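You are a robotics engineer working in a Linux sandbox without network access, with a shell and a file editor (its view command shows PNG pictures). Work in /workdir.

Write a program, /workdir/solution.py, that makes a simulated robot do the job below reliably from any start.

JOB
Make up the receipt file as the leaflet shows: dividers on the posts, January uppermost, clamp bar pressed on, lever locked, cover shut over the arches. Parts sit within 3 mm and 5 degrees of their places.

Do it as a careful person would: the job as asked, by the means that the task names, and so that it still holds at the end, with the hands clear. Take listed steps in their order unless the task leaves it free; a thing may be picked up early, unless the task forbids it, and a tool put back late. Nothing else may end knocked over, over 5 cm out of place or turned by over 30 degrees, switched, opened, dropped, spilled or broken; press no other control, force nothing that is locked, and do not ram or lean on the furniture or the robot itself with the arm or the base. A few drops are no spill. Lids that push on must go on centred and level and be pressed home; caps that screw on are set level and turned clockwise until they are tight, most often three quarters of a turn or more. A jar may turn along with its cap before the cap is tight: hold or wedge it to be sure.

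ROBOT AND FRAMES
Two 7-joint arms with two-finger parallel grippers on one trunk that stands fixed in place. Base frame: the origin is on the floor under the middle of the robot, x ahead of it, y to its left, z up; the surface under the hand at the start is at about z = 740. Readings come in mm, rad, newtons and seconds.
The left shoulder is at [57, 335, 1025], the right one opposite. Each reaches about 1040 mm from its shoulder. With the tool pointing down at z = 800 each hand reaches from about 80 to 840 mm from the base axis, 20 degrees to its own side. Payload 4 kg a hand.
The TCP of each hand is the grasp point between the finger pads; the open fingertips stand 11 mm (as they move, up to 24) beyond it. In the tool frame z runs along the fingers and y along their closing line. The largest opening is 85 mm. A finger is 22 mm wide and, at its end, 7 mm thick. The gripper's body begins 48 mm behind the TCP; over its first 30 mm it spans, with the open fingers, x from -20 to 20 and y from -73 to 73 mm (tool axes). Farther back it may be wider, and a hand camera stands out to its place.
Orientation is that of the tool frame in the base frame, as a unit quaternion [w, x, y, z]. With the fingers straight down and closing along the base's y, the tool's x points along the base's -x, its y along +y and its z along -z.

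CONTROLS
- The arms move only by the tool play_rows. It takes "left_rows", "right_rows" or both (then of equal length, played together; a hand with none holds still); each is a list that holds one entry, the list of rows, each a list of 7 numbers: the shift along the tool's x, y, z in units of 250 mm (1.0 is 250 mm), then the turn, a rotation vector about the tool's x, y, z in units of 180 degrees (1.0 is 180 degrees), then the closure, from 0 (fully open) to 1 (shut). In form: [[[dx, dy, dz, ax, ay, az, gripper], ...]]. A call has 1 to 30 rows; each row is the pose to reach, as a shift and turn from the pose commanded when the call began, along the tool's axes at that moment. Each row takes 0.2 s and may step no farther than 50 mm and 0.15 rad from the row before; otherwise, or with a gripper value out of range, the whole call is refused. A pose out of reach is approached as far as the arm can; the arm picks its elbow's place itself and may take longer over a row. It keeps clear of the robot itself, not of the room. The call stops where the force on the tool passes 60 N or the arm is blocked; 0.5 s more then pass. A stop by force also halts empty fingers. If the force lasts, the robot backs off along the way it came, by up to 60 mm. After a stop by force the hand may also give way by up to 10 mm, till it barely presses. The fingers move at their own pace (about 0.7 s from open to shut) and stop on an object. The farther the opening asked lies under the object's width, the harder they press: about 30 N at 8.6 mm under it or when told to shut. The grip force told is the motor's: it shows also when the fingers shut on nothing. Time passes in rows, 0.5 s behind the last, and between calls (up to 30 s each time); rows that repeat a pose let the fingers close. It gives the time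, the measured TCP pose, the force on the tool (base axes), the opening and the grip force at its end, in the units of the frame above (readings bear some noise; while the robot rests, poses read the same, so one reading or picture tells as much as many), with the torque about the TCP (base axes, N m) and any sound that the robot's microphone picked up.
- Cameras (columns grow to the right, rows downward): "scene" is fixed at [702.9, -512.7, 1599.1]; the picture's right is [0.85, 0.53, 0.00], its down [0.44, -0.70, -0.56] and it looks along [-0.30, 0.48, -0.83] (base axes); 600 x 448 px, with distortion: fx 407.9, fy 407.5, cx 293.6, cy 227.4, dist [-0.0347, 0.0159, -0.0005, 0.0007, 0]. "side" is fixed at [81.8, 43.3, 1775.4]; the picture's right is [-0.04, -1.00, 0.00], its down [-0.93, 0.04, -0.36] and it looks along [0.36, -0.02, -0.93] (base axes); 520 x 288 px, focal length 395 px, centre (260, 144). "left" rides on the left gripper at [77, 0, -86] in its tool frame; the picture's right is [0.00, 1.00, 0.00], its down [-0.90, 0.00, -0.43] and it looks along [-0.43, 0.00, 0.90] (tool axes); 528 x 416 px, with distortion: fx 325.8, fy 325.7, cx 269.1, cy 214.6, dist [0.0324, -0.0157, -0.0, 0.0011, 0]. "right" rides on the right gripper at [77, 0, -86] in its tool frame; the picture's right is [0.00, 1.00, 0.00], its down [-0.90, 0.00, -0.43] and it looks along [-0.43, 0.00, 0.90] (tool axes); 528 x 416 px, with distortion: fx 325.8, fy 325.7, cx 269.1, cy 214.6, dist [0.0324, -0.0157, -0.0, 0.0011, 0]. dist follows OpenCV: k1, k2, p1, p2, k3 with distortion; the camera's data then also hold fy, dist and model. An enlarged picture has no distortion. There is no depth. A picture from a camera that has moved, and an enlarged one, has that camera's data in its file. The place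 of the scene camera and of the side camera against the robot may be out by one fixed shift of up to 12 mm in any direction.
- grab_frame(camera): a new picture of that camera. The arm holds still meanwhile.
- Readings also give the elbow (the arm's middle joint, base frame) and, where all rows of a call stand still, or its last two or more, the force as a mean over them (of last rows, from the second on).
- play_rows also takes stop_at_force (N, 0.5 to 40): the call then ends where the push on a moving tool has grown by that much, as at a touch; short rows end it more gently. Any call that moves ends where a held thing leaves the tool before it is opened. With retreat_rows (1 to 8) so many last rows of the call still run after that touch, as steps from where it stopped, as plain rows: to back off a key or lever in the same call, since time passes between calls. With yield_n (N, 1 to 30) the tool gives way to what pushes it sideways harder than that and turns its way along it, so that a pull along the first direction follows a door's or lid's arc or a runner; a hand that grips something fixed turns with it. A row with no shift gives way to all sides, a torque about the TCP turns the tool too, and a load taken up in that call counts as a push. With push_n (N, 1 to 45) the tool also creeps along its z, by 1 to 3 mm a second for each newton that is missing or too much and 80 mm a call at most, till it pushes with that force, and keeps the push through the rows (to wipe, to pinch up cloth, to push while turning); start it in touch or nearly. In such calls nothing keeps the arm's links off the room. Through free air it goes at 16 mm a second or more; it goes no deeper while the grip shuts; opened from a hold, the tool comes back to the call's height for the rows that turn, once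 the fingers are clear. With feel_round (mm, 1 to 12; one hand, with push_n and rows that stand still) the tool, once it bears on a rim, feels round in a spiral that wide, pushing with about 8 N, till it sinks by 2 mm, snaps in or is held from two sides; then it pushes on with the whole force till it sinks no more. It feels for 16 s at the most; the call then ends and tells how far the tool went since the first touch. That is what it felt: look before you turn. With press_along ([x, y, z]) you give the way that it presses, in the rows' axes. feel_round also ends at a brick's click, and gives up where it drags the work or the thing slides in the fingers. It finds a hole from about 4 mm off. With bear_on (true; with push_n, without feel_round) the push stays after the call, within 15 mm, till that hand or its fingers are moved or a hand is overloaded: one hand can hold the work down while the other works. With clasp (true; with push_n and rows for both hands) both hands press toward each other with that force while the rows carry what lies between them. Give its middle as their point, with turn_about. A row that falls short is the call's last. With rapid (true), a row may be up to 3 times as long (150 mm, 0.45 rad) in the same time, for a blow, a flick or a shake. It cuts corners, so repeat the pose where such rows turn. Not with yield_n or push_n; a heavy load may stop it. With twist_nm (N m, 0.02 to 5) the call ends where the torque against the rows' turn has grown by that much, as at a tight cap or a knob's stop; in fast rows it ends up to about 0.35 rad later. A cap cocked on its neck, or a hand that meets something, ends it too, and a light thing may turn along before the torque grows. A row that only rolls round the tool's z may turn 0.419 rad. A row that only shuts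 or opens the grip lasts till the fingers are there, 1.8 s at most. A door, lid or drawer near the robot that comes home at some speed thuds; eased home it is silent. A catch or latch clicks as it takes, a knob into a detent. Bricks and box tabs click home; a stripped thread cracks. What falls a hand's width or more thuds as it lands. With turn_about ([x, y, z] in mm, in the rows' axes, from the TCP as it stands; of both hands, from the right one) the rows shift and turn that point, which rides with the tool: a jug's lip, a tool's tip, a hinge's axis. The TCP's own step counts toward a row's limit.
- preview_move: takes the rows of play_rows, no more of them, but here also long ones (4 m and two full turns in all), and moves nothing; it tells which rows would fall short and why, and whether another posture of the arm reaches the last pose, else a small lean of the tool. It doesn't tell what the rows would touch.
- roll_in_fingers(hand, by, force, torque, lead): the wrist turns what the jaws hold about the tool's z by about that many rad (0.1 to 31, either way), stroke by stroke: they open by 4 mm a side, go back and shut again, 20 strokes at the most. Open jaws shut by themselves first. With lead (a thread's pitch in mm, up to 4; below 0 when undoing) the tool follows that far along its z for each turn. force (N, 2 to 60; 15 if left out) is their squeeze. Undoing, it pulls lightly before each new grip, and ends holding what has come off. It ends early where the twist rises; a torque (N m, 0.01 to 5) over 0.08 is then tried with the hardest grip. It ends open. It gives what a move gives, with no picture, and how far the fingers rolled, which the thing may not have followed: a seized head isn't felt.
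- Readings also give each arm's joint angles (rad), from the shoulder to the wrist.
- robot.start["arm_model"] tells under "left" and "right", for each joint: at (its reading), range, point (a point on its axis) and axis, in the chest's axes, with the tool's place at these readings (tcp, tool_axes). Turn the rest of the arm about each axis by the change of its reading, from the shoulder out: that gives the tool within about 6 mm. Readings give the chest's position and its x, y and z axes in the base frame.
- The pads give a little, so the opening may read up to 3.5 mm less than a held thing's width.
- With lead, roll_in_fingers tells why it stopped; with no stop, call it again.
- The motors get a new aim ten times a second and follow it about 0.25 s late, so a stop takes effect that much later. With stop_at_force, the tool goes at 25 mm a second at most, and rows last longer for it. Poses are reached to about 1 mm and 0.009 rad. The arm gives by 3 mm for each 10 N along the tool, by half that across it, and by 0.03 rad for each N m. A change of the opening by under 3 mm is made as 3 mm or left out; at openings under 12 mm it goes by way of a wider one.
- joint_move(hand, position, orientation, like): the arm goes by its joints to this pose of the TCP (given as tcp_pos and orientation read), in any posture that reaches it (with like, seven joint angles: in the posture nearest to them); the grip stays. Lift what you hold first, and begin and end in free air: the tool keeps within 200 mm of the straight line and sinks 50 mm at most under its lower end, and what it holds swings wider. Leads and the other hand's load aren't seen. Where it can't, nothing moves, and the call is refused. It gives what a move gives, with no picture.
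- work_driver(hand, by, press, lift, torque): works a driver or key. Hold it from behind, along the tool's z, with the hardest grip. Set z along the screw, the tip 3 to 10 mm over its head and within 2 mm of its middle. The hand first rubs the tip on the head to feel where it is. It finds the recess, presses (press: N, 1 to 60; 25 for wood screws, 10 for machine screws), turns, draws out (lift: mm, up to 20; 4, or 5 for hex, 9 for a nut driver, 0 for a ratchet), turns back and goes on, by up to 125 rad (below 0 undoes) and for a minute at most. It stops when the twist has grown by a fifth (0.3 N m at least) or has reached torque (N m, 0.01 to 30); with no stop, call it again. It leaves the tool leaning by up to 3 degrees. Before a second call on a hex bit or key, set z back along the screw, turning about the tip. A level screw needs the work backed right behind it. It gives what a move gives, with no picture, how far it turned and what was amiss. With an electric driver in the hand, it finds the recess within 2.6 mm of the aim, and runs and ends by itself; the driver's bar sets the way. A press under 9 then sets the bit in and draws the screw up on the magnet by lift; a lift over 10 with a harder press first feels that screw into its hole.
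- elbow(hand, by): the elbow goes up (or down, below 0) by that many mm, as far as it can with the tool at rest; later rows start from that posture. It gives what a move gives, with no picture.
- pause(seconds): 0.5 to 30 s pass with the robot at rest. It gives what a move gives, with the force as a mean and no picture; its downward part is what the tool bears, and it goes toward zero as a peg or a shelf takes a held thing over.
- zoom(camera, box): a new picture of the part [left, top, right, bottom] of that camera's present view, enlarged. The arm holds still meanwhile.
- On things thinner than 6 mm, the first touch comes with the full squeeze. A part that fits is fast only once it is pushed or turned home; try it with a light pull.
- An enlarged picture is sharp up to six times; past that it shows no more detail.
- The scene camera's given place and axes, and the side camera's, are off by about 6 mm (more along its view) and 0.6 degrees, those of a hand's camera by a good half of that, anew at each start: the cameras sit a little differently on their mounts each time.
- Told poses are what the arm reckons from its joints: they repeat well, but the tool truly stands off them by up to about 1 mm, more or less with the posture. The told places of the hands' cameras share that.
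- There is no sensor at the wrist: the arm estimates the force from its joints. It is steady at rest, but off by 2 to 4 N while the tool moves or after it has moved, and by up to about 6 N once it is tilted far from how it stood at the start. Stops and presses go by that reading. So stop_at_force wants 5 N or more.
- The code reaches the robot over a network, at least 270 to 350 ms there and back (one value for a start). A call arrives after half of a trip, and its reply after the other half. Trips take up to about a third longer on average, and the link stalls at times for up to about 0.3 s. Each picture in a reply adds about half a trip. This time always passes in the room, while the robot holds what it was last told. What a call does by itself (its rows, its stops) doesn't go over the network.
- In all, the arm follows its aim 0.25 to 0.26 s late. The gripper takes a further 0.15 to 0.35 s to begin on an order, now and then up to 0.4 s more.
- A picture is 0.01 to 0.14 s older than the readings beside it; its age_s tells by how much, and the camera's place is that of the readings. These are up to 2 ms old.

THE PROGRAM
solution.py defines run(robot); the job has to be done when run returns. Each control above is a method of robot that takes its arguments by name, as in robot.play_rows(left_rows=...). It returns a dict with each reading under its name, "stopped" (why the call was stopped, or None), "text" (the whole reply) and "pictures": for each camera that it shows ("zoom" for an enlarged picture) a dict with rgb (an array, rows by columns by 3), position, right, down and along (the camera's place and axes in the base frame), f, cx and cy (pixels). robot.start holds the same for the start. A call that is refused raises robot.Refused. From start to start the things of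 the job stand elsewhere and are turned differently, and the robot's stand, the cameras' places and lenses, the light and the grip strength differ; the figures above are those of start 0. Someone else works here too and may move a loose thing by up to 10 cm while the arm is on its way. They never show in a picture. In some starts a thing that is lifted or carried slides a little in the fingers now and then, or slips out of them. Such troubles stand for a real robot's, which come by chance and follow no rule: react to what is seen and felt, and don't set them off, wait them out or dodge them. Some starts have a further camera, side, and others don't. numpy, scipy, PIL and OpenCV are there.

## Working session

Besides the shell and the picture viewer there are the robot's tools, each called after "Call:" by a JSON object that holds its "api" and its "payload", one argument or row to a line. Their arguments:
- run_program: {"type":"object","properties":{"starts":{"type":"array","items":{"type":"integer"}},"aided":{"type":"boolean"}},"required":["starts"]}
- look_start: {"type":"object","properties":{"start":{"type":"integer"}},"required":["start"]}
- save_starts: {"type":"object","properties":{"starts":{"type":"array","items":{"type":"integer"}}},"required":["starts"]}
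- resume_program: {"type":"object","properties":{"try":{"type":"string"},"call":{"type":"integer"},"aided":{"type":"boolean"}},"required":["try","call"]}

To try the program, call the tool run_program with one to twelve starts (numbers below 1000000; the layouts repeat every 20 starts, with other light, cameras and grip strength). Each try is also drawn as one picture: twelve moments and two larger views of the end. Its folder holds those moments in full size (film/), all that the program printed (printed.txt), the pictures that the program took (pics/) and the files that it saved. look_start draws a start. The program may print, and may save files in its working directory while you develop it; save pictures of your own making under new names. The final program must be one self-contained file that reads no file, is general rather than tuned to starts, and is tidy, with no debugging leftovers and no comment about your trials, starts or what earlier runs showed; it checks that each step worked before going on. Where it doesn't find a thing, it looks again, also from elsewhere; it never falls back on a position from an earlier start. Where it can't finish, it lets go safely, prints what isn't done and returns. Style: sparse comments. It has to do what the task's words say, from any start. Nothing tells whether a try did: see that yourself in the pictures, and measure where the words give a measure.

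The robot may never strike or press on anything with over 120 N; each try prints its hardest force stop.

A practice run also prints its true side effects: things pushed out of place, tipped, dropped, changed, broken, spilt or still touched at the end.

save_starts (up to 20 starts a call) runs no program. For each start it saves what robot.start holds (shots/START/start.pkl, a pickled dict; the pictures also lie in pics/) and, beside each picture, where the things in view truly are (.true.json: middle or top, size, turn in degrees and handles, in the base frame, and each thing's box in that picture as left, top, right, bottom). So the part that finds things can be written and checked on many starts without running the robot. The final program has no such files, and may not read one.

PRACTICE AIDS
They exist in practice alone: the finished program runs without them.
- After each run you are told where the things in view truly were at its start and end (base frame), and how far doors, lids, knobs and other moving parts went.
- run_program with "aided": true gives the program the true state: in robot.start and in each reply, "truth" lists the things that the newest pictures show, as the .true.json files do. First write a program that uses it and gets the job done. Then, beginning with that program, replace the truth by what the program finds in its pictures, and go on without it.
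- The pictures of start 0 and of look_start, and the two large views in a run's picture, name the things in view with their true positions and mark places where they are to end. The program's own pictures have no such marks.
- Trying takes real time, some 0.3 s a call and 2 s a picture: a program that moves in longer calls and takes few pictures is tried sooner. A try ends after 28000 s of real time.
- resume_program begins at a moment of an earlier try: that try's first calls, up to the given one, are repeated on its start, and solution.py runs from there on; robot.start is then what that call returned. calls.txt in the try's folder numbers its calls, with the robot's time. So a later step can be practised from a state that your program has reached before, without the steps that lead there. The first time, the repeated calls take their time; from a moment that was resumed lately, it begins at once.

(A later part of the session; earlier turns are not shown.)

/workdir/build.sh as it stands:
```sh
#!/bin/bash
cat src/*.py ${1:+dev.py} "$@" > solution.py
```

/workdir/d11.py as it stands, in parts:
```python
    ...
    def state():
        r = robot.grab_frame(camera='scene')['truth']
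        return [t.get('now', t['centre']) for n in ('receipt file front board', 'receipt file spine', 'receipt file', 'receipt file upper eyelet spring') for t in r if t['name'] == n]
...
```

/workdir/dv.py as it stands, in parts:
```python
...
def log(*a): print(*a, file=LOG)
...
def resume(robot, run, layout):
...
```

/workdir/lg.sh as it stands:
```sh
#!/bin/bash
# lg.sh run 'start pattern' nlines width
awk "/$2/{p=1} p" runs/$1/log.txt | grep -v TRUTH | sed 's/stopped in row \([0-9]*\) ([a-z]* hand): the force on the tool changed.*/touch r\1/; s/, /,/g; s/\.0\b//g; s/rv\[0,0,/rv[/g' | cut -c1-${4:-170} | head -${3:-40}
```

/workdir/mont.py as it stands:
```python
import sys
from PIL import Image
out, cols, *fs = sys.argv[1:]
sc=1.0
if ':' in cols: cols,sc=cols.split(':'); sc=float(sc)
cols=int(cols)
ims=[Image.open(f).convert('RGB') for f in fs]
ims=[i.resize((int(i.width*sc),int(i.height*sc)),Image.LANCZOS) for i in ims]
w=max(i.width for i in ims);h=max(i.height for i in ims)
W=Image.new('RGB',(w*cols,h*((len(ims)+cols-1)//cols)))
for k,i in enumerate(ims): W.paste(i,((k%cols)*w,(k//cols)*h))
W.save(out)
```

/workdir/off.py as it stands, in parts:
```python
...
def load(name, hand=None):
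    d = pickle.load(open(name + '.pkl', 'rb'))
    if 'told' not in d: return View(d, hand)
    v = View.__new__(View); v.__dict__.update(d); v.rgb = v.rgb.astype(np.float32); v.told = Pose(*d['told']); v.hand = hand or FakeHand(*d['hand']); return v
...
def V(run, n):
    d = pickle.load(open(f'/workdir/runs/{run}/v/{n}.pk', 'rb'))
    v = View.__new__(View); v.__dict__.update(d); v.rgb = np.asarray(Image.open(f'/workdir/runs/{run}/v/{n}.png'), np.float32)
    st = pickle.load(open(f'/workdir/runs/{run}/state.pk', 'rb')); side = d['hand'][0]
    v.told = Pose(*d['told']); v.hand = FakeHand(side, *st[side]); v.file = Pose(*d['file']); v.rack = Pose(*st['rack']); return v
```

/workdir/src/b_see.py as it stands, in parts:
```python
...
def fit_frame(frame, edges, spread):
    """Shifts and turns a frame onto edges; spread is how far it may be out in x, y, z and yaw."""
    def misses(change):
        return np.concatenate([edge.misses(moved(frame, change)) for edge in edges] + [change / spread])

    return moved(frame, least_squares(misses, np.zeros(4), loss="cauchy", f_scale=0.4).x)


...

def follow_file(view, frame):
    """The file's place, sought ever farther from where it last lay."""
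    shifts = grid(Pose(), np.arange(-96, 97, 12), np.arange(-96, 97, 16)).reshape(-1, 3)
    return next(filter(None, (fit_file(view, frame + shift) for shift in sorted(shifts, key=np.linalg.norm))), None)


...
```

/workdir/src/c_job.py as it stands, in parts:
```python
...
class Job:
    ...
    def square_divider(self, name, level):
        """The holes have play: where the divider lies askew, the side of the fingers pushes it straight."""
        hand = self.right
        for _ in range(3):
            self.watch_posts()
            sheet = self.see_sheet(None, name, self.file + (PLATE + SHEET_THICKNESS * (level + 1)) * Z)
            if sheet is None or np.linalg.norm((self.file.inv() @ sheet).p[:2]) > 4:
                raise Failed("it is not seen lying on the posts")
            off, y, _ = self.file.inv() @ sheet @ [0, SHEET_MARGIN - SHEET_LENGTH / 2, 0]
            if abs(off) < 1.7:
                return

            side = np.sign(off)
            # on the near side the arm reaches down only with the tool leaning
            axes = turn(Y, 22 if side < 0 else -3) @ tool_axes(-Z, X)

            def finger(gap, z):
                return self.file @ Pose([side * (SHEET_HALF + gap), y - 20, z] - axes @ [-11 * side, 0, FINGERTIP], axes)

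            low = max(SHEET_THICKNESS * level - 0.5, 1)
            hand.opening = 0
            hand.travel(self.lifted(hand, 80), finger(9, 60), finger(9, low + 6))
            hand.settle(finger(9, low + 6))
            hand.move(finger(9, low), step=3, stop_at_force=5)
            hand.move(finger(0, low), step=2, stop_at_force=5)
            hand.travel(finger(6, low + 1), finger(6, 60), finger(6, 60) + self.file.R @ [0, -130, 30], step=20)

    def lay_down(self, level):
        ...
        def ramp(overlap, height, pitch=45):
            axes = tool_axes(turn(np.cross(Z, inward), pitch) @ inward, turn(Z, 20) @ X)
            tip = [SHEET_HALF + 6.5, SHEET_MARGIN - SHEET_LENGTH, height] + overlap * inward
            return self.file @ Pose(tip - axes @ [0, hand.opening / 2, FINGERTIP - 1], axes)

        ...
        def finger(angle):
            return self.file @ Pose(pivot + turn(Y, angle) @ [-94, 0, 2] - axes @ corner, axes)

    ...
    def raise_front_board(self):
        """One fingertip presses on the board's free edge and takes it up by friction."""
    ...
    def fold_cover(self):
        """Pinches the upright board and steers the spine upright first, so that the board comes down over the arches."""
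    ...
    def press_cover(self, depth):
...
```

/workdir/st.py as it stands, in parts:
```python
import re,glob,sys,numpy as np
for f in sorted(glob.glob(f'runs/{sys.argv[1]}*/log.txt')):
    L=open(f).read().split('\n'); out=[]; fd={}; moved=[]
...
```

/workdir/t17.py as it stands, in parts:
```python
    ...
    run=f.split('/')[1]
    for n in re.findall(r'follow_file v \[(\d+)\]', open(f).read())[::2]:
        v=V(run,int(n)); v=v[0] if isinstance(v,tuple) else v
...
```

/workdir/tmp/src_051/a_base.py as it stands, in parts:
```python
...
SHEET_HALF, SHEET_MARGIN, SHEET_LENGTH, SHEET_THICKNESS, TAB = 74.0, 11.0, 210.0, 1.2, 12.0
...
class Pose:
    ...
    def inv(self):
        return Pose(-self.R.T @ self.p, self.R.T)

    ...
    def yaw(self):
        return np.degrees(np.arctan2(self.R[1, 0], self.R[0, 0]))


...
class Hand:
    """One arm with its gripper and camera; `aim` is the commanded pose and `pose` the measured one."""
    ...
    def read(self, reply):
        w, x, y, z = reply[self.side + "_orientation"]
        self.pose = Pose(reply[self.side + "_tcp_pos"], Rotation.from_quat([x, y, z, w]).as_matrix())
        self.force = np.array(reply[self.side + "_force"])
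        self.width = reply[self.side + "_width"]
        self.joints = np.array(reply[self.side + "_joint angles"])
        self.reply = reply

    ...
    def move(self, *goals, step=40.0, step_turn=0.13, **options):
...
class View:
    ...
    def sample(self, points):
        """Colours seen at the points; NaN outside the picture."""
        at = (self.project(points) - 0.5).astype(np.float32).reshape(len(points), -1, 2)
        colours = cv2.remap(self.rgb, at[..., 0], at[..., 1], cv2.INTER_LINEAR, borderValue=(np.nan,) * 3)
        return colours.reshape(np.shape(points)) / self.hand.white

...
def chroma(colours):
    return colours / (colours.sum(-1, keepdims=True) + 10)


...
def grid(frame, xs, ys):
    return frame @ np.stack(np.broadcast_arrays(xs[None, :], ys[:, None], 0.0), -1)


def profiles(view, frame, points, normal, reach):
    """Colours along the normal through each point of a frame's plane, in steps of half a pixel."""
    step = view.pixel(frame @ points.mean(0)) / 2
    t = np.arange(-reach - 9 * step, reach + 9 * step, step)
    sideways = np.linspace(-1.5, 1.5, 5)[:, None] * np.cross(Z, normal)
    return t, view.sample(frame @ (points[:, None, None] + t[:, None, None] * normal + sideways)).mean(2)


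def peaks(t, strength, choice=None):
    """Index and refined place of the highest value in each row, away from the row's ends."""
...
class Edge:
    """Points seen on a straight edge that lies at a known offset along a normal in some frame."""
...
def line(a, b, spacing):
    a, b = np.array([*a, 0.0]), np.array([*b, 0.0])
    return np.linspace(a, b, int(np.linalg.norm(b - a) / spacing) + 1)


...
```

```bash
cd /workdir && cat > t18.py <<'E'
exec(open('off.py').read())
import re,sys
def measure(v,F,z=8.0):
    frame=F+z*Z
    colour=np.median(chroma(v.sample(grid(frame,np.array([-65.,-60,60,65]),np.linspace(-120,-15,8)))).reshape(-1,3),0)
    for reach in (4.,2.):
        edges=[]
        for pts,nrm in ((line((-74,-190),(-74,5),4),-X),(line((74,-190),(74,5),4),X),(line((-72,11),(-62,11),1),Y),(line((62,11),(72,11),1),Y)):
            t,c=profiles(v,frame,pts,nrm,reach); un=np.linalg.norm(chroma(c)-colour,axis=-1); rise=gaussian_filter1d(un,2,axis=1,order=1)
            rows,k,found=peaks(t,rise,rise*(np.roll(un,6,axis=1)<0.05))
            good=(un[rows,k-7]<0.05)&(un[rows,k+7]-un[rows,k-7]>0.05)
            if good.sum()>=4: edges.append(Edge(v,frame,pts,nrm,found,good))
        frame=fit_frame(frame,edges,np.array([50,50,.01,20]))
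    e=F.inv()@frame
    return f"({(e@[0,-100,0])[0]:+.1f} {e.p[1]:+.1f} {e.yaw():+.1f})"
for f in sorted(glob.glob(f'runs/{sys.argv[1]}*/log.txt')):
    run=f.split('/')[1]; T=open(f).read(); i=T.rindex('follow_file',0,T.index('DONE file_divider yellow')); out=[]
    for n in re.findall(r'follow_file v \[(\d+)\]', T[i:]):
        v=V(run,int(n)); F=follow_file(v,Pose(*pickle.load(open(f'runs/{run}/v/{n}.pk','rb'))['file'])); out.append(measure(v,F))
    print(run[4:],*out)
E
python t18.py 051; ./lg.sh 051_start80 'DONE mount_bar' 14 130
```

```text
start80 (-1.5 +0.6 -0.5) (-1.5 +0.4 -0.3) (+2.6 -0.1 -2.3) (-1.4 +0.9 -0.3) (-1.4 +0.9 -0.4)
start81 (-0.0 +0.9 -0.1) (+0.1 +0.6 -0.2) (-6.7 -0.0 +0.7) (+0.5 +0.6 -0.0) (-0.1 +1.0 -0.5)
start82 (-1.9 +0.3 -0.6) (-1.8 +0.8 -0.6) (+0.0 +0.0 -0.0) (-1.6 +0.5 -0.5) (-1.7 +0.4 -0.5)
start83 (-1.0 +1.0 -0.2) (-1.3 +0.8 -0.2) (+0.0 +0.0 -0.0) (-1.1 +0.7 -0.2) (-1.2 +0.7 -0.2)
start84 (-1.2 +0.9 -0.3) (-1.1 +0.9 -0.3) (+4.2 -0.0 -0.9) (-0.9 +1.0 -0.1) (-1.3 +1.6 -0.5)
start85 (-2.2 +0.9 -0.7) (-2.0 +0.9 -0.8) (+0.0 +0.0 -0.0) (-2.0 +1.1 -0.7) (-1.9 +0.7 -0.8)
start87 (-0.1 +0.7 -0.3) (-0.1 +0.7 -0.3) (-3.1 -0.4 +3.2) (+0.2 +1.1 +0.0) (+0.2 +1.5 -0.4)
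start89 (-1.0 +0.8 -0.0) (-1.0 +0.8 -0.1) (-10.0 -1.4 +9.6) (-1.0 +0.8 -0.0) (-0.8 +0.6 +0.0)
start90 (-1.4 +0.7 -0.1) (-2.1 +0.5 -0.7) (+4.0 -0.3 -2.8) (-1.4 +0.9 -0.1) (-2.0 +1.5 -0.6)
start97 (-1.1 +1.6 -0.2) (-1.0 +0.9 -0.1) (-4.6 -0.8 +5.1) (-1.0 +1.0 -0.1) (-0.8 +0.9 -0.1)
start98 (-1.5 +1.1 -0.4) (-1.6 +1.0 -0.4) (+8.1 -0.0 +1.6) (-1.2 +1.0 -0.2) (-1.5 +1.4 -0.4)
start99 (-1.5 +1.3 -0.5) (-1.6 +1.1 -0.5) (+6.4 +0.0 +1.3) (-1.5 +1.0 -0.4) (-1.5 +0.9 -0.4)
DONE mount_bar
   follow_file v [59] -> [0,-0,-0] rv[0]  
343.1 r hold_file_down:1161 [0,-108,39.1] d [0.2,0.1,0.3] F [0.1,0.1,-0.2] w 0   
345.1 r hold_file_down:1162 [0,-108,24.1] d [0.5,-0.3,9.6] F [-0.4,-0.1,0.2] w 0 STOP touch r5
346.5 r hold_file_down:1163 [0.5,-108.3,33.7] d [-0.4,0,-0.6] F [-3.7,-1.4,21.6] w 0   
348.9 l lock_lever:1175 [-20,22.4,289.2] d [0.2,-0.3,1.2] F [0.2,-0.7,3.1] w 0   
353.2 l lock_lever:1176 [5,8,132.7] d [0,-0.6,0.5] F [1.8,-0.4,0.7] w 0   
360.1 l lock_lever:1177 [-67.5,8,52.9] d [0.5,-0.4,-0.2] F [-0.6,-0.4,2.4] w 0   
362.8 l lock_lever:1179 [-67.8,8,31.6] d [0.2,-0.5,11.9] F [-1.6,-0.7,3.5] w 0 STOP touch r9
364.9 l lock_lever:1182 [-67.6,7.5,200] d [-0.7,-0.1,-0.5] F [-0.1,-2.8,1.4] w 0   
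368.5 l lock_lever:1184 [-20,22.5,289.2] d [-0.4,-0.4,0.5] F [-2.2,-0.2,1] w 85.3   
DONE lock_lever
   follow_file v [60] -> [0.3,0.2,-0] rv[0.1]  
373.7 l raise_front_board:1216 [0,371.6,18.9] d [1.2,-0.4,-0] F [-0.6,-1.4,-0.9] w 85.3   
```

```bash
cd /workdir && for s in 98 84 80; do t=$(grep -B1 "DONE lock_lever" runs/051_start$s/log.txt | head -1 | cut -d' ' -f1); grep " $t s" runs/051_start$s/calls.txt; done
cat > r7.py <<'E'

def pile(job, tag):
    T = {t['name']: t for c in ('scene', 'right') for t in job.robot.grab_frame(camera=c).get('truth', [])}
    print(tag, ' '.join(f"{n[:6]}{T[n]['centre'][:2]}{T[n]['yaw']}".replace('.0', '').replace(' ', '') for n in ('purple divider', 'orange divider', 'yellow divider', 'clamp bar', 'receipt file') if n in T))
def run(robot):
    lay = int(os.getcwd().split('start')[-1])
    job = resume(robot, f'051_start{lay}', lay)
    pile(job, 'begin')
    job.raise_front_board(); pile(job, 'raised')
    lo = Hand.lift_off
    def l2(h): lo(h); pile(job, 'lifted')
    Hand.lift_off = l2
    job.fold_cover(); pile(job, 'folded')
    job.press_cover(3); pile(job, 'pressed')
E
./build.sh dv.py r7.py
```

```text
185 342.5 s play_rows
183 359.9 s play_rows
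193 368.5 s play_rows
```

View /workdir/runs/051_start98/film.png

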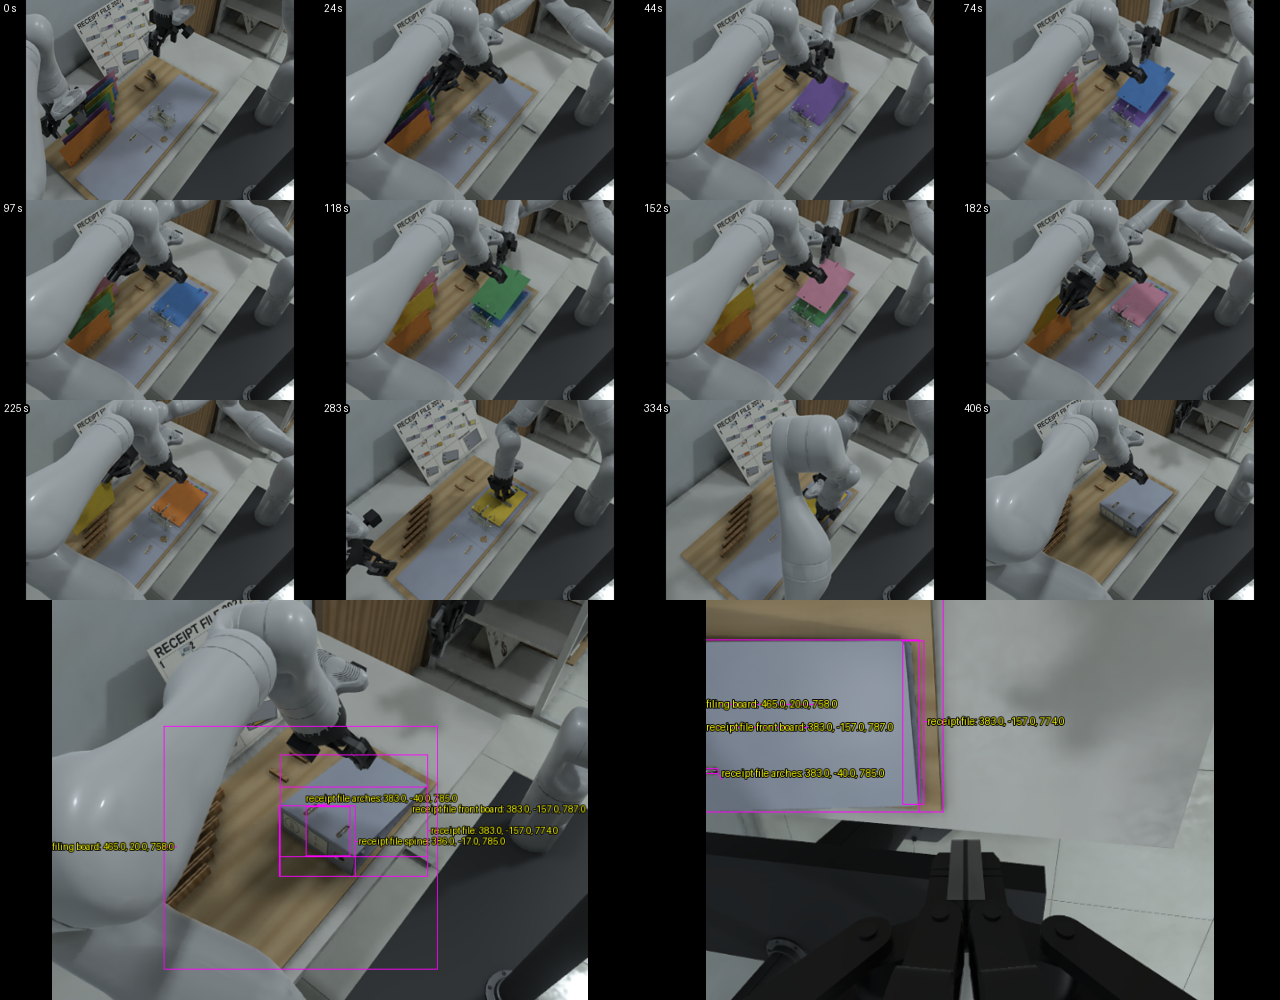

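Call:
{"api": "resume_program", "payload": {
  "try": "051_start80",
  "call": 193,
  "aided": true
}}

```text
start 80: the program ran to its end; ended at 436 s after 30 calls; force stops 0; side effects: none; picture: runs/052_start80/film.png
truly, at the start (base frame, mm): purple divider middle [535.0, 230.0, 822.0], turned -90.0 degrees; blue divider middle [601.0, 140.0, 822.0], turned -90.0 degrees; green divider middle [557.0, 200.0, 822.0], turned -90.0 degrees; pink divider middle [623.0, 110.0, 822.0], turned -90.0 degrees; orange divider middle [513.0, 260.0, 822.0], turned -90.0 degrees; yellow divider middle [579.0, 170.0, 822.0], turned -90.0 degrees; clamp bar middle [513.0, -116.0, 756.0], turned 168.0 degrees; receipt file lever middle [383.0, -6.0, 812.0], turned to 68.0 degrees (shut 0.0, open 68.0); receipt file arches middle [382.0, 23.0, 787.0], turned to 24.0 degrees (shut 0.0, open 25.0); receipt file middle [382.0, -107.0, 774.0], turned -90.0 degrees; receipt file spine middle [386.0, 70.0, 749.0], turned to 0.0 degrees (shut 90.0, open 0.0); filing board middle [465.0, 70.0, 758.0], turned -90.0 degrees; receipt file front board middle [382.0, 248.0, 749.0], turned to -0.0 degrees (shut 101.0, open 0.0); receipt file upper eyelet spring middle [384.0, 144.0, 750.0], slid to 0.0 (shut 0.0, open 2.0); receipt file leaflet middle [787.0, -186.0, 873.0], turned -89.0 degrees
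truly, at the end (base frame, mm): purple divider middle [381.0, -122.0, 752.0], turned -91.0 degrees; blue divider middle [381.0, -121.0, 753.0], turned -90.0 degrees; green divider middle [381.0, -121.0, 754.0], turned -90.0 degrees; pink divider middle [381.0, -121.0, 755.0], turned -90.0 degrees; orange divider middle [381.0, -121.0, 756.0], turned -90.0 degrees; yellow divider middle [379.0, -122.0, 757.0], turned -91.0 degrees; clamp bar middle [382.0, -22.0, 768.0], turned 90.0 degrees; receipt file front board middle [382.0, -109.0, 787.0], turned to 100.6 degrees (shut 101.0, open 0.0); receipt file middle [382.0, -108.0, 774.0], turned -90.0 degrees; receipt file upper eyelet spring middle [384.0, -8.0, 810.0], slid to -0.0 (shut 0.0, open 2.0); receipt file spine middle [386.0, 32.0, 785.0], turned to 92.5 degrees (shut 90.0, open 0.0); filing board middle [465.0, 70.0, 758.0], turned -90.0 degrees; receipt file lever middle [352.0, -7.0, 766.0], turned to -0.0 degrees (shut 0.0, open 68.0); receipt file arches middle [382.0, 9.0, 785.0], turned to -0.0 degrees (shut 0.0, open 25.0)
truly, parts that move: receipt file lever turns from 0 (shut) to 68 (open) degrees: 68 at the start, -0 to 68 on the way, -0 at the end; receipt file arches turns from 0 (shut) to 25 (open) degrees: 24 at the start, -0 to 24 on the way, -0 at the end; receipt file spine turns from 90 (shut) to 0 (open) degrees: 0 at the start, 0 to 92.5 on the way, 92.5 at the end; receipt file front board turns from 101 (shut) to 0 (open) degrees: -0 at the start, -0 to 100.6 on the way, 100.6 at the end; receipt file upper eyelet spring slides from 0 (shut) to 2 (open) mm: 0 at the start, 0 to 0.1 on the way, -0 at the end
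begin purple[381,-121]-90 orange[382,-120]-90 yellow[381,-121]-90 clamp[383,-21]90 receip[383,-107]-90
raised purple[382,-121]-90 orange[383,-120]-90 yellow[382,-121]-90 clamp[383,-22]90 receip[383,-107]-90
lifted purple[382,-121]-90 orange[383,-120]-90 yellow[381,-121]-90 clamp[383,-22]90 receip[383,-107]-90
folded purple[381,-122]-91 orange[381,-121]-90 yellow[379,-122]-91 clamp[382,-22]90 receip[382,-108]-90
pressed purple[381,-122]-91 orange[381,-121]-90 yellow[379,-122]-91 clamp[382,-22]90 receip[382,-108]-90
```

```bash
cd /workdir && ./lg.sh 052_start80 'fold_cover' 14 170; grep -h heard runs/051*/log.txt | sed 's/^[0-9.]* . \([a-z_]*\):.* w [0-9.]* /\1/' | cut -c1-120 | sed 's/[0-9][0-9.]*/N/g' | sort | uniq -c | sort -rn | head; ls runs/052_start80/pics | head -30 | tr '\n' ' '
```

```text
397.6 r fold_cover:1234 [0.4,-107.8,73.1] d [-1.2,-0.5,-8.4] F [0,-0.2,-1.2] w 0   
403.6 r fold_cover:1236 [0,77,314.8] d [1.3,0.5,-0.6] F [-1.1,1,-0.8] w 43.5   
405.9 r fold_cover:1237 [-0,81.7,285.1] d [1.5,-0.1,0.1] F [-0.8,0.6,-1.6] w 43.5   
408.1 r fold_cover:1238 [-0,81.7,285.1] d [1.4,-0.2,-0] F [-0.6,0.4,-1.6] w 2.9   
414.8 r fold_cover:1243 [0,-223.8,145] d [0.1,-0.1,-0.4] F [-1.6,2.1,-2] w 2.9   
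416.3 r fold_cover:1246 [-0,-222,151.7] d [0.1,0,-0.7] F [-1.7,2,-2.5] w 15.9   
421.5 r fold_cover:1247 [-0,-230.1,49.6] d [-0.3,0.3,-0.3] F [-0.9,0.8,-0.8] w 15.9   
423.6 r fold_cover:1248 [-0,-255.1,49.6] d [0,-0.6,-0.4] F [-1,1.4,-1.7] w 15.9   
428.3 r press_cover:1256 [-0,-202.9,85.4] d [-0.3,0.1,-0.8] F [-0.7,0.3,-0.8] w 0   
432.3 r press_cover:1257 [-0,-194.7,43.2] d [-0.3,-0.1,-0.7] F [-0.9,0.4,-0.8] w 0   
434.9 r press_cover:1258 [0,-334.3,264.3] d [0.1,-0,-0.2] F [-2.9,0.4,-2.1] w 0   
     12 press_bar  heard: snap
232_scene.json 232_scene.png 233_right.json 233_right.png 234_left.json 234_left.png 243_scene.json 243_scene.png 244_right.json 244_right.png 246_scene.json 246_scene.png 247_right.json 247_right.png 256_scene.json 256_scene.png 257_right.json 257_right.png 261_scene.json 261_scene.png 262_right.json 262_right.png 
```

```bash
cd /workdir && cat > st2.py <<'E'
import re,glob,sys,numpy as np
A=[]
for f in sorted(glob.glob(f'runs/{sys.argv[1]}*/log.txt')):
    L=open(f).read().split('\n'); out=[]; after=False
    for l in L:
        if 'lay_down' in l: after=True
        m=re.match(r'\s+fit_sheet v \[\d+\] (\w+) .*-> (\[.*?\]) rv(\[.*?\])',l)
        if m and after:
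            p=eval(m[2]); yaw=eval(m[3])[2]; c=p[0]+100*np.sin(np.radians(yaw)); A.append([c,p[0],p[1],yaw,['purple','blue','green','pink','orange','yellow'].index(m[1])]); out.append(f'{c:+.1f}/{p[1]:+.1f}'); after=False
    print(f[9:-8],*out)
A=np.array(A); print('mean',A.mean(0)[:4].round(2),'sd',A.std(0)[:4].round(2),'by level',[A[A[:,4]==k,0].mean().round(1).item() for k in range(6)])
E
python st2.py 051; ./lg.sh 051_start81 'square_divider' 16 120
```

```text
start80 -0.1/-1.3 -0.6/+0.5 -0.5/+0.7 -0.9/+0.5 -0.9/+0.5 -1.1/+0.4
start81 -0.0/-1.8 -0.5/-0.7 +0.3/-1.3 -1.2/+0.4 -3.6/-0.3 -0.4/+0.2
start82 -0.9/+0.8 -1.2/+0.3 -1.2/+0.3 -1.2/+0.5 -1.4/+0.4 -1.4/+0.4
start83 -0.0/-1.8 -0.6/+0.2 -1.0/+0.5 -0.8/+0.9 -0.6/+0.5 -0.7/+0.6
start84 +0.2/-1.9 +0.4/-1.9 -1.3/-0.3 -0.8/+0.4 -0.6/+0.6 -0.7/+0.6
start85 +0.2/-1.7 -0.8/+0.8 +0.9/-1.4 -0.4/-0.8 -0.3/+0.2 -1.5/+0.4
start87 +0.1/-1.5 +0.4/-1.5 +0.0/-1.4 -0.0/-1.2 -0.1/+1.0 -2.0/-0.4
start89 -0.5/+0.9 -0.1/+0.9 -0.0/+0.9 -0.5/+0.9 -0.5/+0.9 -0.9/+0.9
start90 -0.9/+0.6 -0.5/+0.7 -0.8/+0.6 -0.5/+0.7 -0.6/+0.6 -1.2/+0.6
start97 -0.3/+0.5 -0.2/+0.3 -0.4/+0.6 -0.6/+0.8 -0.3/+0.6 -0.9/+1.1
start98 -0.5/+0.5 -0.6/+0.8 -0.5/+0.7 -0.8/+1.0 -0.7/+0.8 -1.0/+0.6
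start99 -0.2/-1.5 -1.0/+0.8 -0.8/+0.8 -0.4/-0.3 -0.6/+0.9 -1.1/+0.8
mean [-0.63 -0.37  0.14 -0.15] sd [0.62 0.48 0.88 0.3 ] by level [-0.3, -0.4, -0.5, -0.7, -0.9, -1.1]
213.8 r square_divider:1010 [-84.4,-114.3,36.2] d [0.1,-1.2,0.6] F [0.8,-0.5,-1.7] w 0   
215.1 r square_divider:1011 [-84.4,-114.3,36.2] d [0.4,-0.4,0.6] F [0.2,0.7,-1.3] w 0   
216.3 r square_divider:1011 [-84.4,-114.3,36.2] d [-0.1,0.8,-0.3] F [1,-1.2,-1.5] w 0   
217.6 r square_divider:1011 [-84.4,-114.3,36.2] d [-0.7,-0.1,-0.2] F [-0.2,-1.8,-0.9] w 0   
219.2 r square_divider:1012 [-84.4,-114.3,30.2] d [-0.4,-0,-0.1] F [0.4,-0.9,-0.7] w 0   
221.3 r square_divider:1013 [-75.4,-114.3,30.2] d [-0.4,-0.2,-0.5] F [0.3,-0.5,-0.6] w 0   
224.6 r square_divider:1014 [-81.4,-244.3,115.9] d [-1.1,-0.6,-0.2] F [1,0.4,-2.3] w 0   
   follow_file v [43] -> [-0,-0.1,0] rv[-0]  
   fit_sheet v [44] orange [0,0,8] rv[0] -> [1.4,0,7] rv[0.5]  
228.5 r square_divider:1010 [92.8,-114,34.3] d [-0.8,-0.6,0.1] F [1,-0.3,-0.7] w 0   
229.8 r square_divider:1011 [92.8,-114,34.3] d [0.4,-0.4,0.2] F [0,-1.9,-1] w 0   
231.4 r square_divider:1012 [92.8,-114,28.3] d [0.4,-0,-0.1] F [0.1,0,-0.6] w 0   
233.5 r square_divider:1013 [83.8,-114,28.3] d [0.9,-0.5,0.5] F [1.6,0.2,-1.5] w 0   
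236.8 r square_divider:1014 [89.8,-244,114] d [0.4,-0.2,1] F [0.1,-0.2,-0.3] w 0   
   follow_file v [45] -> [0.1,0.1,0] rv[0]  
   fit_sheet v [46] orange [0,0,8] rv[0] -> [0.8,0.3,7.1] rv[0]  
```

```bash
cd /workdir && python - <<'E'
def edit(p, pairs):
    s=open(p).read()
    for a,b in pairs:
        assert s.count(a)==1,(s.count(a),a)
        s=s.replace(a,b)
    open(p,'w').write(s)
edit('src/c_job.py', [
("""            tip = [SHEET_HALF + 6.5, SHEET_MARGIN - SHEET_LENGTH, height] + overlap * inward
""","""            aside = np.interp(overlap, [0, 18], [0.8 + 0.45 * level, 0])
            tip = [SHEET_HALF + 6.5 + aside, SHEET_MARGIN - SHEET_LENGTH, height] + overlap * inward
"""),
("hand.move(finger(0, low), step=2, stop_at_force=5)","hand.move(finger(1.3 * (side < 0), low), step=2, stop_at_force=5)"),
])
E
./build.sh dv.py
```

```text
(no output)
```

Call:
{"api": "run_program", "payload": {
  "starts": [80,82,84,98],
  "aided": true
}}

```text
start 80: the program ran to its end; ended at 475 s after 235 calls; force stops 0; side effects: none; picture: runs/053_start80/film.png
truly, at the start (base frame, mm): purple divider middle [535.0, 230.0, 822.0], turned -90.0 degrees; blue divider middle [601.0, 140.0, 822.0], turned -90.0 degrees; green divider middle [557.0, 200.0, 822.0], turned -90.0 degrees; pink divider middle [623.0, 110.0, 822.0], turned -90.0 degrees; orange divider middle [513.0, 260.0, 822.0], turned -90.0 degrees; yellow divider middle [579.0, 170.0, 822.0], turned -90.0 degrees; clamp bar middle [513.0, -116.0, 756.0], turned 168.0 degrees; receipt file lever middle [383.0, -6.0, 812.0], turned to 68.0 degrees (shut 0.0, open 68.0); receipt file arches middle [382.0, 23.0, 787.0], turned to 24.0 degrees (shut 0.0, open 25.0);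 receipt file middle [382.0, -107.0, 774.0], turned -90.0 degrees; receipt file spine middle [386.0, 70.0, 749.0], turned to 0.0 degrees (shut 90.0, open 0.0); filing board middle [465.0, 70.0, 758.0], turned -90.0 degrees; receipt file front board middle [382.0, 248.0, 749.0], turned to -0.0 degrees (shut 101.0, open 0.0); receipt file upper eyelet spring middle [384.0, 144.0, 750.0], slid to 0.0 (shut 0.0, open 2.0); receipt file leaflet middle [787.0, -186.0, 873.0], turned -89.0 degrees
truly, at the end (base frame, mm): purple divider middle [383.0, -122.0, 752.0], turned -90.0 degrees; blue divider middle [384.0, -122.0, 753.0], turned -90.0 degrees; green divider middle [383.0, -122.0, 754.0], turned -90.0 degrees; pink divider middle [384.0, -121.0, 755.0], turned -90.0 degrees; orange divider middle [384.0, -121.0, 756.0], turned -90.0 degrees; yellow divider middle [383.0, -121.0, 757.0], turned -90.0 degrees; clamp bar middle [383.0, -23.0, 768.0], turned 90.0 degrees; receipt file arches middle [383.0, 9.0, 785.0], turned to -0.0 degrees (shut 0.0, open 25.0); receipt file spine middle [387.0, 32.0, 784.0], turned to 92.7 degrees (shut 90.0, open 0.0); receipt file lever middle [352.0, -7.0, 766.0], turned to -0.0 degrees (shut 0.0, open 68.0); receipt file front board middle [383.0, -109.0, 787.0], turned to 100.4 degrees (shut 101.0, open 0.0); receipt file middle [383.0, -108.0, 774.0], turned -90.0 degrees; filing board middle [465.0, 70.0, 758.0], turned -90.0 degrees
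truly, parts that move: receipt file lever turns from 0 (shut) to 68 (open) degrees: 68 at the start, -0 to 68 on the way, -0 at the end; receipt file arches turns from 0 (shut) to 25 (open) degrees: 24 at the start, -0 to 24 on the way, -0 at the end; receipt file spine turns from 90 (shut) to 0 (open) degrees: 0 at the start, 0 to 92.7 on the way, 92.7 at the end; receipt file front board turns from 101 (shut) to 0 (open) degrees: -0 at the start, -0 to 100.4 on the way, 100.4 at the end; receipt file upper eyelet spring slides from 0 (shut) to 2 (open) mm: 0 at the start, 0 to 0 on the way, 0 at the end; receipt file lower eyelet spring slides from 0 (shut) to 2 (open) mm: -0 at the start, -0 to -0 on the way, -0 at the end
The file is made up and shut.

start 82: the program ran to its end; ended at 464 s after 255 calls; force stops 0; side effects: none; picture: runs/053_start82/film.png
truly, at the start (base frame, mm): purple divider middle [485.0, 130.0, 822.0], turned -90.0 degrees; blue divider middle [551.0, 40.0, 822.0], turned -90.0 degrees; green divider middle [507.0, 100.0, 822.0], turned -90.0 degrees; pink divider middle [573.0, 10.0, 822.0], turned -90.0 degrees; orange divider middle [463.0, 160.0, 822.0], turned -90.0 degrees; yellow divider middle [529.0, 70.0, 822.0], turned -90.0 degrees; clamp bar middle [544.0, -187.0, 756.0], turned -62.0 degrees; receipt file lever middle [333.0, -106.0, 812.0], turned to 68.0 degrees (shut 0.0, open 68.0); receipt file middle [332.0, -207.0, 774.0], turned -90.0 degrees; receipt file leaflet middle [736.0, -285.0, 873.0], turned -90.0 degrees; receipt file front board middle [332.0, 148.0, 749.0], turned to -0.0 degrees (shut 101.0, open 0.0); receipt file arches middle [332.0, -77.0, 787.0], turned to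 24.0 degrees (shut 0.0, open 25.0); filing board middle [415.0, -30.0, 758.0], turned -90.0 degrees; receipt file lower eyelet spring middle [330.0, 45.0, 750.0], slid to -0.0 (shut 0.0, open 2.0); receipt file spine middle [336.0, -30.0, 749.0], turned to 0.0 degrees (shut 90.0, open 0.0)
truly, at the end (base frame, mm): purple divider middle [332.0, -221.0, 752.0], turned -90.0 degrees; blue divider middle [331.0, -219.0, 753.0], turned -90.0 degrees; green divider middle [332.0, -221.0, 754.0], turned -90.0 degrees; pink divider middle [331.0, -219.0, 755.0], turned -90.0 degrees; orange divider middle [331.0, -219.0, 756.0], turned -90.0 degrees; yellow divider middle [331.0, -219.0, 757.0], turned -90.0 degrees; clamp bar middle [332.0, -120.0, 768.0], turned -90.0 degrees; receipt file arches middle [332.0, -89.0, 785.0], turned to -0.0 degrees (shut 0.0, open 25.0); receipt file spine middle [335.0, -66.0, 784.0], turned to 93.4 degrees (shut 90.0, open 0.0); receipt file lever middle [301.0, -104.0, 766.0], turned to -0.0 degrees (shut 0.0, open 68.0); receipt file front board middle [331.0, -207.0, 787.0], turned to 99.8 degrees (shut 101.0, open 0.0); receipt file middle [331.0, -205.0, 774.0], turned -90.0 degrees; filing board middle [415.0, -30.0, 758.0], turned -90.0 degrees
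truly, parts that move: receipt file lever turns from 0 (shut) to 68 (open) degrees: 68 at the start, -0 to 68 on the way, -0 at the end; receipt file front board turns from 101 (shut) to 0 (open) degrees: -0 at the start, -0 to 99.8 on the way, 99.8 at the end; receipt file arches turns from 0 (shut) to 25 (open) degrees: 24 at the start, -0 to 24 on the way, -0 at the end; receipt file lower eyelet spring slides from 0 (shut) to 2 (open) mm: -0 at the start, -0 to -0 on the way, -0 at the end; receipt file spine turns from 90 (shut) to 0 (open) degrees: 0 at the start, 0 to 93.4 on the way, 93.4 at the end
The file is made up and shut.

start 84: the program ran to its end; ended at 307 s after 180 calls; force stops 0; side effects: none; picture: runs/053_start84/film.png
truly, at the start (base frame, mm): purple divider middle [585.0, 180.0, 822.0], turned -90.0 degrees; blue divider middle [651.0, 90.0, 822.0], turned -90.0 degrees; green divider middle [607.0, 150.0, 822.0], turned -90.0 degrees; pink divider middle [673.0, 60.0, 822.0], turned -90.0 degrees; orange divider middle [563.0, 210.0, 822.0], turned -90.0 degrees; yellow divider middle [629.0, 120.0, 822.0], turned -90.0 degrees; clamp bar middle [600.0, -224.0, 755.0], turned 110.0 degrees; receipt file lever middle [433.0, -56.0, 812.0], turned to 68.0 degrees (shut 0.0, open 68.0); receipt file middle [432.0, -157.0, 774.0], turned -90.0 degrees; receipt file arches middle [432.0, -27.0, 787.0], turned to 24.0 degrees (shut 0.0, open 25.0); receipt file front board middle [432.0, 198.0, 749.0], turned to -0.0 degrees (shut 101.0, open 0.0); receipt file leaflet middle [823.0, -222.0, 873.0], turned -91.0 degrees; filing board middle [515.0, 20.0, 758.0], turned -90.0 degrees; receipt file upper eyelet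 spring middle [434.0, 94.0, 750.0], slid to 0.0 (shut 0.0, open 2.0); receipt file lower eyelet spring middle [430.0, 94.0, 750.0], slid to -0.0 (shut 0.0, open 2.0); receipt file spine middle [436.0, 20.0, 749.0], turned to 0.0 degrees (shut 90.0, open 0.0)
truly, at the end (base frame, mm): purple divider middle [429.0, -154.0, 752.0], turned -91.0 degrees; blue divider middle [429.0, -154.0, 753.0], turned -91.0 degrees; green divider middle [428.0, -152.0, 754.0], turned -91.0 degrees; pink divider middle [428.0, -151.0, 755.0], turned -90.0 degrees; orange divider middle [428.0, -151.0, 756.0], turned -90.0 degrees; yellow divider middle [431.0, -171.0, 757.0], turned -90.0 degrees; clamp bar middle [600.0, -224.0, 755.0], turned 110.0 degrees; receipt file lever middle [430.0, -36.0, 812.0], turned to 68.0 degrees (shut 0.0, open 68.0); receipt file arches middle [430.0, -8.0, 787.0], turned to 24.0 degrees (shut 0.0, open 25.0); receipt file middle [428.0, -138.0, 774.0], turned -91.0 degrees; receipt file spine middle [434.0, 39.0, 749.0], turned to 0.0 degrees (shut 90.0, open 0.0); filing board middle [515.0, 20.0, 758.0], turned -90.0 degrees; receipt file leaflet middle [823.0, -222.0, 873.0], turned -91.0 degrees; receipt file front board middle [432.0, 217.0, 749.0], turned to -0.0 degrees (shut 101.0, open 0.0)
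truly, parts that move: receipt file lever turns from 0 (shut) to 68 (open) degrees: 68 at the start, 68 to 68 on the way, 68 at the end; receipt file arches turns from 0 (shut) to 25 (open) degrees: 24 at the start, 24 to 24 on the way, 24 at the end; receipt file front board turns from 101 (shut) to 0 (open) degrees: -0 at the start, -0 to -0 on the way, -0 at the end; receipt file upper eyelet spring slides from 0 (shut) to 2 (open) mm: 0 at the start, 0 to 0 on the way, 0 at the end; receipt file lower eyelet spring slides from 0 (shut) to 2 (open) mm: -0 at the start, -0 to -0 on the way, -0 at the end; receipt file spine turns from 90 (shut) to 0 (open) degrees: 0 at the start, 0 to 0 on the way, 0 at the end
Could not put the yellow divider on the posts: it is not seen lying on the posts. Not done: put the yellow divider on the posts; press the clamp bar on; lock the lever; shut the cover

start 98: the program ran to its end; ended at 431 s after 237 calls; force stops 0; side effects: none; picture: runs/053_start98/film.png
truly, at the start (base frame, mm): purple divider middle [535.0, 180.0, 822.0], turned -90.0 degrees; blue divider middle [601.0, 90.0, 822.0], turned -90.0 degrees; green divider middle [557.0, 150.0, 822.0], turned -90.0 degrees; pink divider middle [623.0, 60.0, 822.0], turned -90.0 degrees; orange divider middle [513.0, 210.0, 822.0], turned -90.0 degrees; yellow divider middle [579.0, 120.0, 822.0], turned -90.0 degrees; clamp bar middle [552.0, -197.0, 764.0], turned -120.0 degrees; receipt file lever middle [383.0, -56.0, 812.0], turned to 68.0 degrees (shut 0.0, open 68.0); receipt file arches middle [382.0, -27.0, 787.0], turned to 24.0 degrees (shut 0.0, open 25.0); receipt file front board middle [382.0, 198.0, 749.0], turned to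 -0.0 degrees (shut 101.0, open 0.0); receipt file middle [382.0, -157.0, 774.0], turned -90.0 degrees; receipt file upper eyelet spring middle [384.0, 95.0, 750.0], slid to 0.0 (shut 0.0, open 2.0); receipt file lower eyelet spring middle [380.0, 95.0, 750.0], slid to -0.0 (shut 0.0, open 2.0); receipt file spine middle [386.0, 20.0, 749.0], turned to 0.0 degrees (shut 90.0, open 0.0); filing board middle [465.0, 20.0, 758.0], turned -90.0 degrees; receipt file leaflet middle [775.0, -255.0, 873.0], turned -90.0 degrees
truly, at the end (base frame, mm): purple divider middle [382.0, -171.0, 752.0], turned -90.0 degrees; blue divider middle [381.0, -171.0, 753.0], turned -90.0 degrees; green divider middle [381.0, -171.0, 754.0], turned -90.0 degrees; pink divider middle [381.0, -171.0, 755.0], turned -90.0 degrees; orange divider middle [382.0, -171.0, 756.0], turned -90.0 degrees; yellow divider middle [381.0, -171.0, 757.0], turned -90.0 degrees; clamp bar middle [382.0, -72.0, 768.0], turned 90.0 degrees; receipt file arches middle [382.0, -41.0, 785.0], turned to -0.0 degrees (shut 0.0, open 25.0); receipt file spine middle [386.0, -18.0, 785.0], turned to 92.3 degrees (shut 90.0, open 0.0); receipt file lever middle [352.0, -56.0, 766.0], turned to -0.0 degrees (shut 0.0, open 68.0); receipt file front board middle [382.0, -158.0, 787.0], turned to 100.8 degrees (shut 101.0, open 0.0); receipt file middle [382.0, -158.0, 774.0], turned -90.0 degrees; filing board middle [465.0, 20.0, 758.0], turned -90.0 degrees
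truly, parts that move: receipt file lever turns from 0 (shut) to 68 (open) degrees: 68 at the start, -0 to 68 on the way, -0 at the end; receipt file arches turns from 0 (shut) to 25 (open) degrees: 24 at the start, -0 to 24 on the way, -0 at the end; receipt file front board turns from 101 (shut) to 0 (open) degrees: -0 at the start, -0 to 100.8 on the way, 100.8 at the end; receipt file upper eyelet spring slides from 0 (shut) to 2 (open) mm: 0 at the start, 0 to 0.1 on the way, -0 at the end; receipt file lower eyelet spring slides from 0 (shut) to 2 (open) mm: -0 at the start, -0 to -0 on the way, -0 at the end; receipt file spine turns from 90 (shut) to 0 (open) degrees: 0 at the start, 0 to 92.3 on the way, 92.3 at the end
The file is made up and shut.
```

```bash
cd /workdir && python st2.py 053; python st.py 053 | cut -c1-330; ./lg.sh 053_start84 'DONE file_divider orange' 45 170 | tail -36
```

```text
start80 -0.1/-0.1 +0.3/+0.1 -0.4/+0.1 +1.2/+0.4 +0.7/+0.4 -0.4/+0.5
start82 +0.5/-1.9 -0.3/+0.7 +1.1/-1.7 -0.7/+0.7 -0.2/+0.7 -0.3/+0.5
start84 +0.8/-1.9 +0.7/-1.9 +0.2/-0.2 -0.1/+1.0 -0.0/+0.9
start98 +0.1/-0.7 -0.3/+0.4 -0.6/+0.5 -1.0/+0.6 -0.6/+0.6 -0.9/+0.8
mean [-0.   -0.21  0.02  0.12] sd [0.6  0.52 0.94 0.17] by level [0.3, 0.1, 0.1, -0.1, -0.0, -0.5]
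053_start80 nudge 0 fitbar 1 plate 3 ffNone 0 lever 0 raise 2 shutchk 1 spot:pi[-5,-4,-2]+2
053_start82 nudge 0 fitbar 1 plate 3 ffNone 0 lever 0 raise 1 shutchk 1
053_start84 nudge 0 fitbar 0 plate 0 ffNone 0 lever 0 raise 0 shutchk 0 fit_None EXC file_divider Failed('it is not seen lying on the posts')
053_start98 nudge 0 fitbar 1 plate 3 ffNone 0 lever 0 raise 1 shutchk 1
254.7 r draw_divider:871 [80.1,-220,109.8] d [0.1,-0.3,-0.5] F [1.2,1.6,0.5] w 1.2   
   follow_file v [46] -> [0,0.2,0] rv[-0]  
   spot_sheet v [46] yellow [0.1,-35.8,59.3] rv[-15,-0.5,0.1] -> [2.1,-38.7,60.1] rv[-15,-0.5,0.1]  
   fit_sheet v [47] yellow [2.1,-38.7,60.1] rv[-15,-0.5,0.1] -> [1.2,-38.4,58.9] rv[-15,-0.5,0.1]  
257.7 r thread_divider:970 [79,-182.8,103.2] d [0.5,-0.2,-0.1] F [0.6,-1.1,-0.1] w 1.2   
258.9 r thread_divider:970 [79,-182.8,103.2] d [-0.1,-0.4,0] F [1.1,0.2,0.2] w 1.2   
260.2 r thread_divider:970 [79,-182.8,103.2] d [-0.8,0.7,0.2] F [0.4,-0.2,-0.5] w 1.2   
261.5 r thread_divider:970 [79,-182.8,103.2] d [0.4,0,0] F [0.1,0.2,-1.2] w 1.2   
262.8 r thread_divider:970 [79,-182.8,103.2] d [-0,-0.4,0.2] F [0.9,0.7,-1.5] w 1.2   
   fit_sheet v [48] yellow [0.6,-0.5,53.7] rv[-15,0,-0.2] -> [-1.3,-1.1,53.9] rv[-15,-0,0.3]  
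264.6 r thread_divider:970 [79.3,-182.9,103] d [0.7,-0.5,-0.7] F [-0.1,1,-1] w 1.2   
265.8 r thread_divider:970 [79.3,-182.9,103] d [-0.7,0.1,0.6] F [1.1,0.6,-2] w 1.2   
   fit_sheet v [49] yellow [-0.3,-0.3,53.4] rv[-15.2,-0.1,-0.1] -> [0.1,-0.3,53.7] rv[-15.2,-0.1,-0.2]  
267.9 r thread_divider:979 [83.1,-180.6,62.7] d [-4.5,-2.3,35.1] F [0.8,1.6,2] w 1.2 STOP touch r3
269.3 r thread_divider:979 [78.6,-182.9,97.8] d [0,0,0.3] F [0.9,1.7,1.9] w 1.2   
271.8 r thread_divider:963 [79,-223.5,109.8] d [0.5,-0.4,0] F [1.1,3,-0.3] w 1.2   
   follow_file v [50] -> [-2.2,7.1,0] rv[-0.8]  
   spot_sheet v [50] yellow [2.6,-49.4,58.3] rv[-15.7,-0.2,1] -> [2.6,-49.4,58.3] rv[-15.7,-0.2,1]  
   fit_sheet v [51] yellow [2.6,-49.4,58.3] rv[-15.7,-0.2,1] -> [2.3,-49.2,57.8] rv[-15.7,-0.2,1.1]  
274.9 r thread_divider:970 [79.1,-183.2,103.3] d [0.5,-1.9,0.6] F [2.1,-3.2,1] w 1.2   
276.2 r thread_divider:970 [79.1,-183.2,103.3] d [-0.7,1.3,-0.1] F [2.1,-1.2,-0.1] w 1.2   
277.5 r thread_divider:970 [79.1,-183.2,103.3] d [0.6,0.7,-0.2] F [1.4,-0.1,-0.3] w 1.2   
278.7 r thread_divider:970 [79.1,-183.2,103.3] d [-0.3,0.1,-0.6] F [1.8,1,-1.1] w 1.2   
280 r thread_divider:970 [79.1,-183.2,103.3] d [0.2,-0.9,0.5] F [1.1,1.6,-2.4] w 1.2   
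   fit_sheet v [52] yellow [-0.7,-1.6,54.4] rv[-15,0.3,0.2] -> [-1.1,-2.1,53.8] rv[-15,0.2,0.5]  
281.9 r thread_divider:970 [78.5,-183,103.9] d [0.4,-0.2,0] F [1,1.6,-1.6] w 1.2   
   fit_sheet v [53] yellow [0.2,-0.6,54.1] rv[-15,0.2,0.1] -> [-0.2,-0.7,53.7] rv[-15,0.2,0.1]  
285.5 r thread_divider:979 [83,-180.6,64.2] d [0.3,-1.4,0.7] F [1.8,-0.3,0.6] w 1.2   
287.3 r lay_down:1027 [83,-180.6,64.2] d [0.8,0.1,0.6] F [2.1,1.7,-0.5] w 13.9   
289.8 r lay_down:1028 [79.6,-196.5,48.9] d [0.6,-0.2,0.3] F [2.2,1.9,-1] w 13.9   
293.9 r lay_down:1031 [89.9,-216.5,35.7] d [-0.2,-0.3,0.3] F [2.5,3,0.9] w 31.9   
295.1 r lay_down:1032 [99.6,-243.1,64] d [0.8,-0.3,1] F [2.8,1.5,-1] w 31.9   
   follow_file v [54] -> [-0.6,11.9,0] rv[0.2]  
   fit_sheet v [55] yellow [0,0,9.2] rv[0] -> None  
EXC file_divider Failed('it is not seen lying on the posts')
DONE file_divider yellow
```

```bash
cd /workdir && r=runs/053_start84/v; python mont.py tmp/m.png 3 $r/47.png $r/48.png $r/49.png $r/51.png $r/52.png $r/55.png; grep -h "thread_divider:979" runs/053_start84/log.txt | cut -c1-130;  grep -h calibrate runs/05[13]_start84/log.txt; python - <<'E'
import pickle
for r in ('051','053'): print(pickle.load(open(f'/workdir/runs/{r}_start84/state.pk','rb'))['left'][0].round(2))
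E
```

```text
44.9 r thread_divider:979 [82.8, -183.9, 59.7] d [-0.3, -0.5, -0.1] F [2.2, 0.9, 0.2] w 1.2   
82.9 r thread_divider:979 [84.0, -183.0, 60.2] d [0.2, 0.2, -0.2] F [1.0, 0.8, -1.4] w 1.2   
124.8 r thread_divider:979 [83.0, -182.0, 61.2] d [-0.1, 0.1, 0.0] F [1.9, 0.7, -1.2] w 1.2   
175.7 r thread_divider:979 [82.7, -182.9, 62.3] d [-0.1, 0.1, -0.6] F [1.1, 1.1, 0.6] w 1.2   
222.2 r thread_divider:979 [83.2, -181.1, 64.1] d [0.2, -0.1, 0.2] F [0.2, -1.3, -0.3] w 1.2   
267.9 r thread_divider:979 [83.1, -180.6, 62.7] d [-4.5, -2.3, 35.1] F [0.8, 1.6, 2.0] w 1.2 STOP stopped in row 3 (right hand): t
269.3 r thread_divider:979 [78.6, -182.9, 97.8] d [0.0, 0.0, 0.3] F [0.9, 1.7, 1.9] w 1.2   
285.5 r thread_divider:979 [83.0, -180.6, 64.2] d [0.3, -1.4, 0.7] F [1.8, -0.3, 0.6] w 1.2   
   calibrate v [] -> [432.23 -70.5  750.  ] rv [ 0.    0.   -0.04]  
   calibrate v [] -> [432.26 -70.57 750.  ] rv [ 0.    0.   -0.03]  
[ 2.84  0.17  0.51  0.05 -0.26  0.13]
[ 2.85  0.11  0.5   0.03 -0.27  0.12]
```

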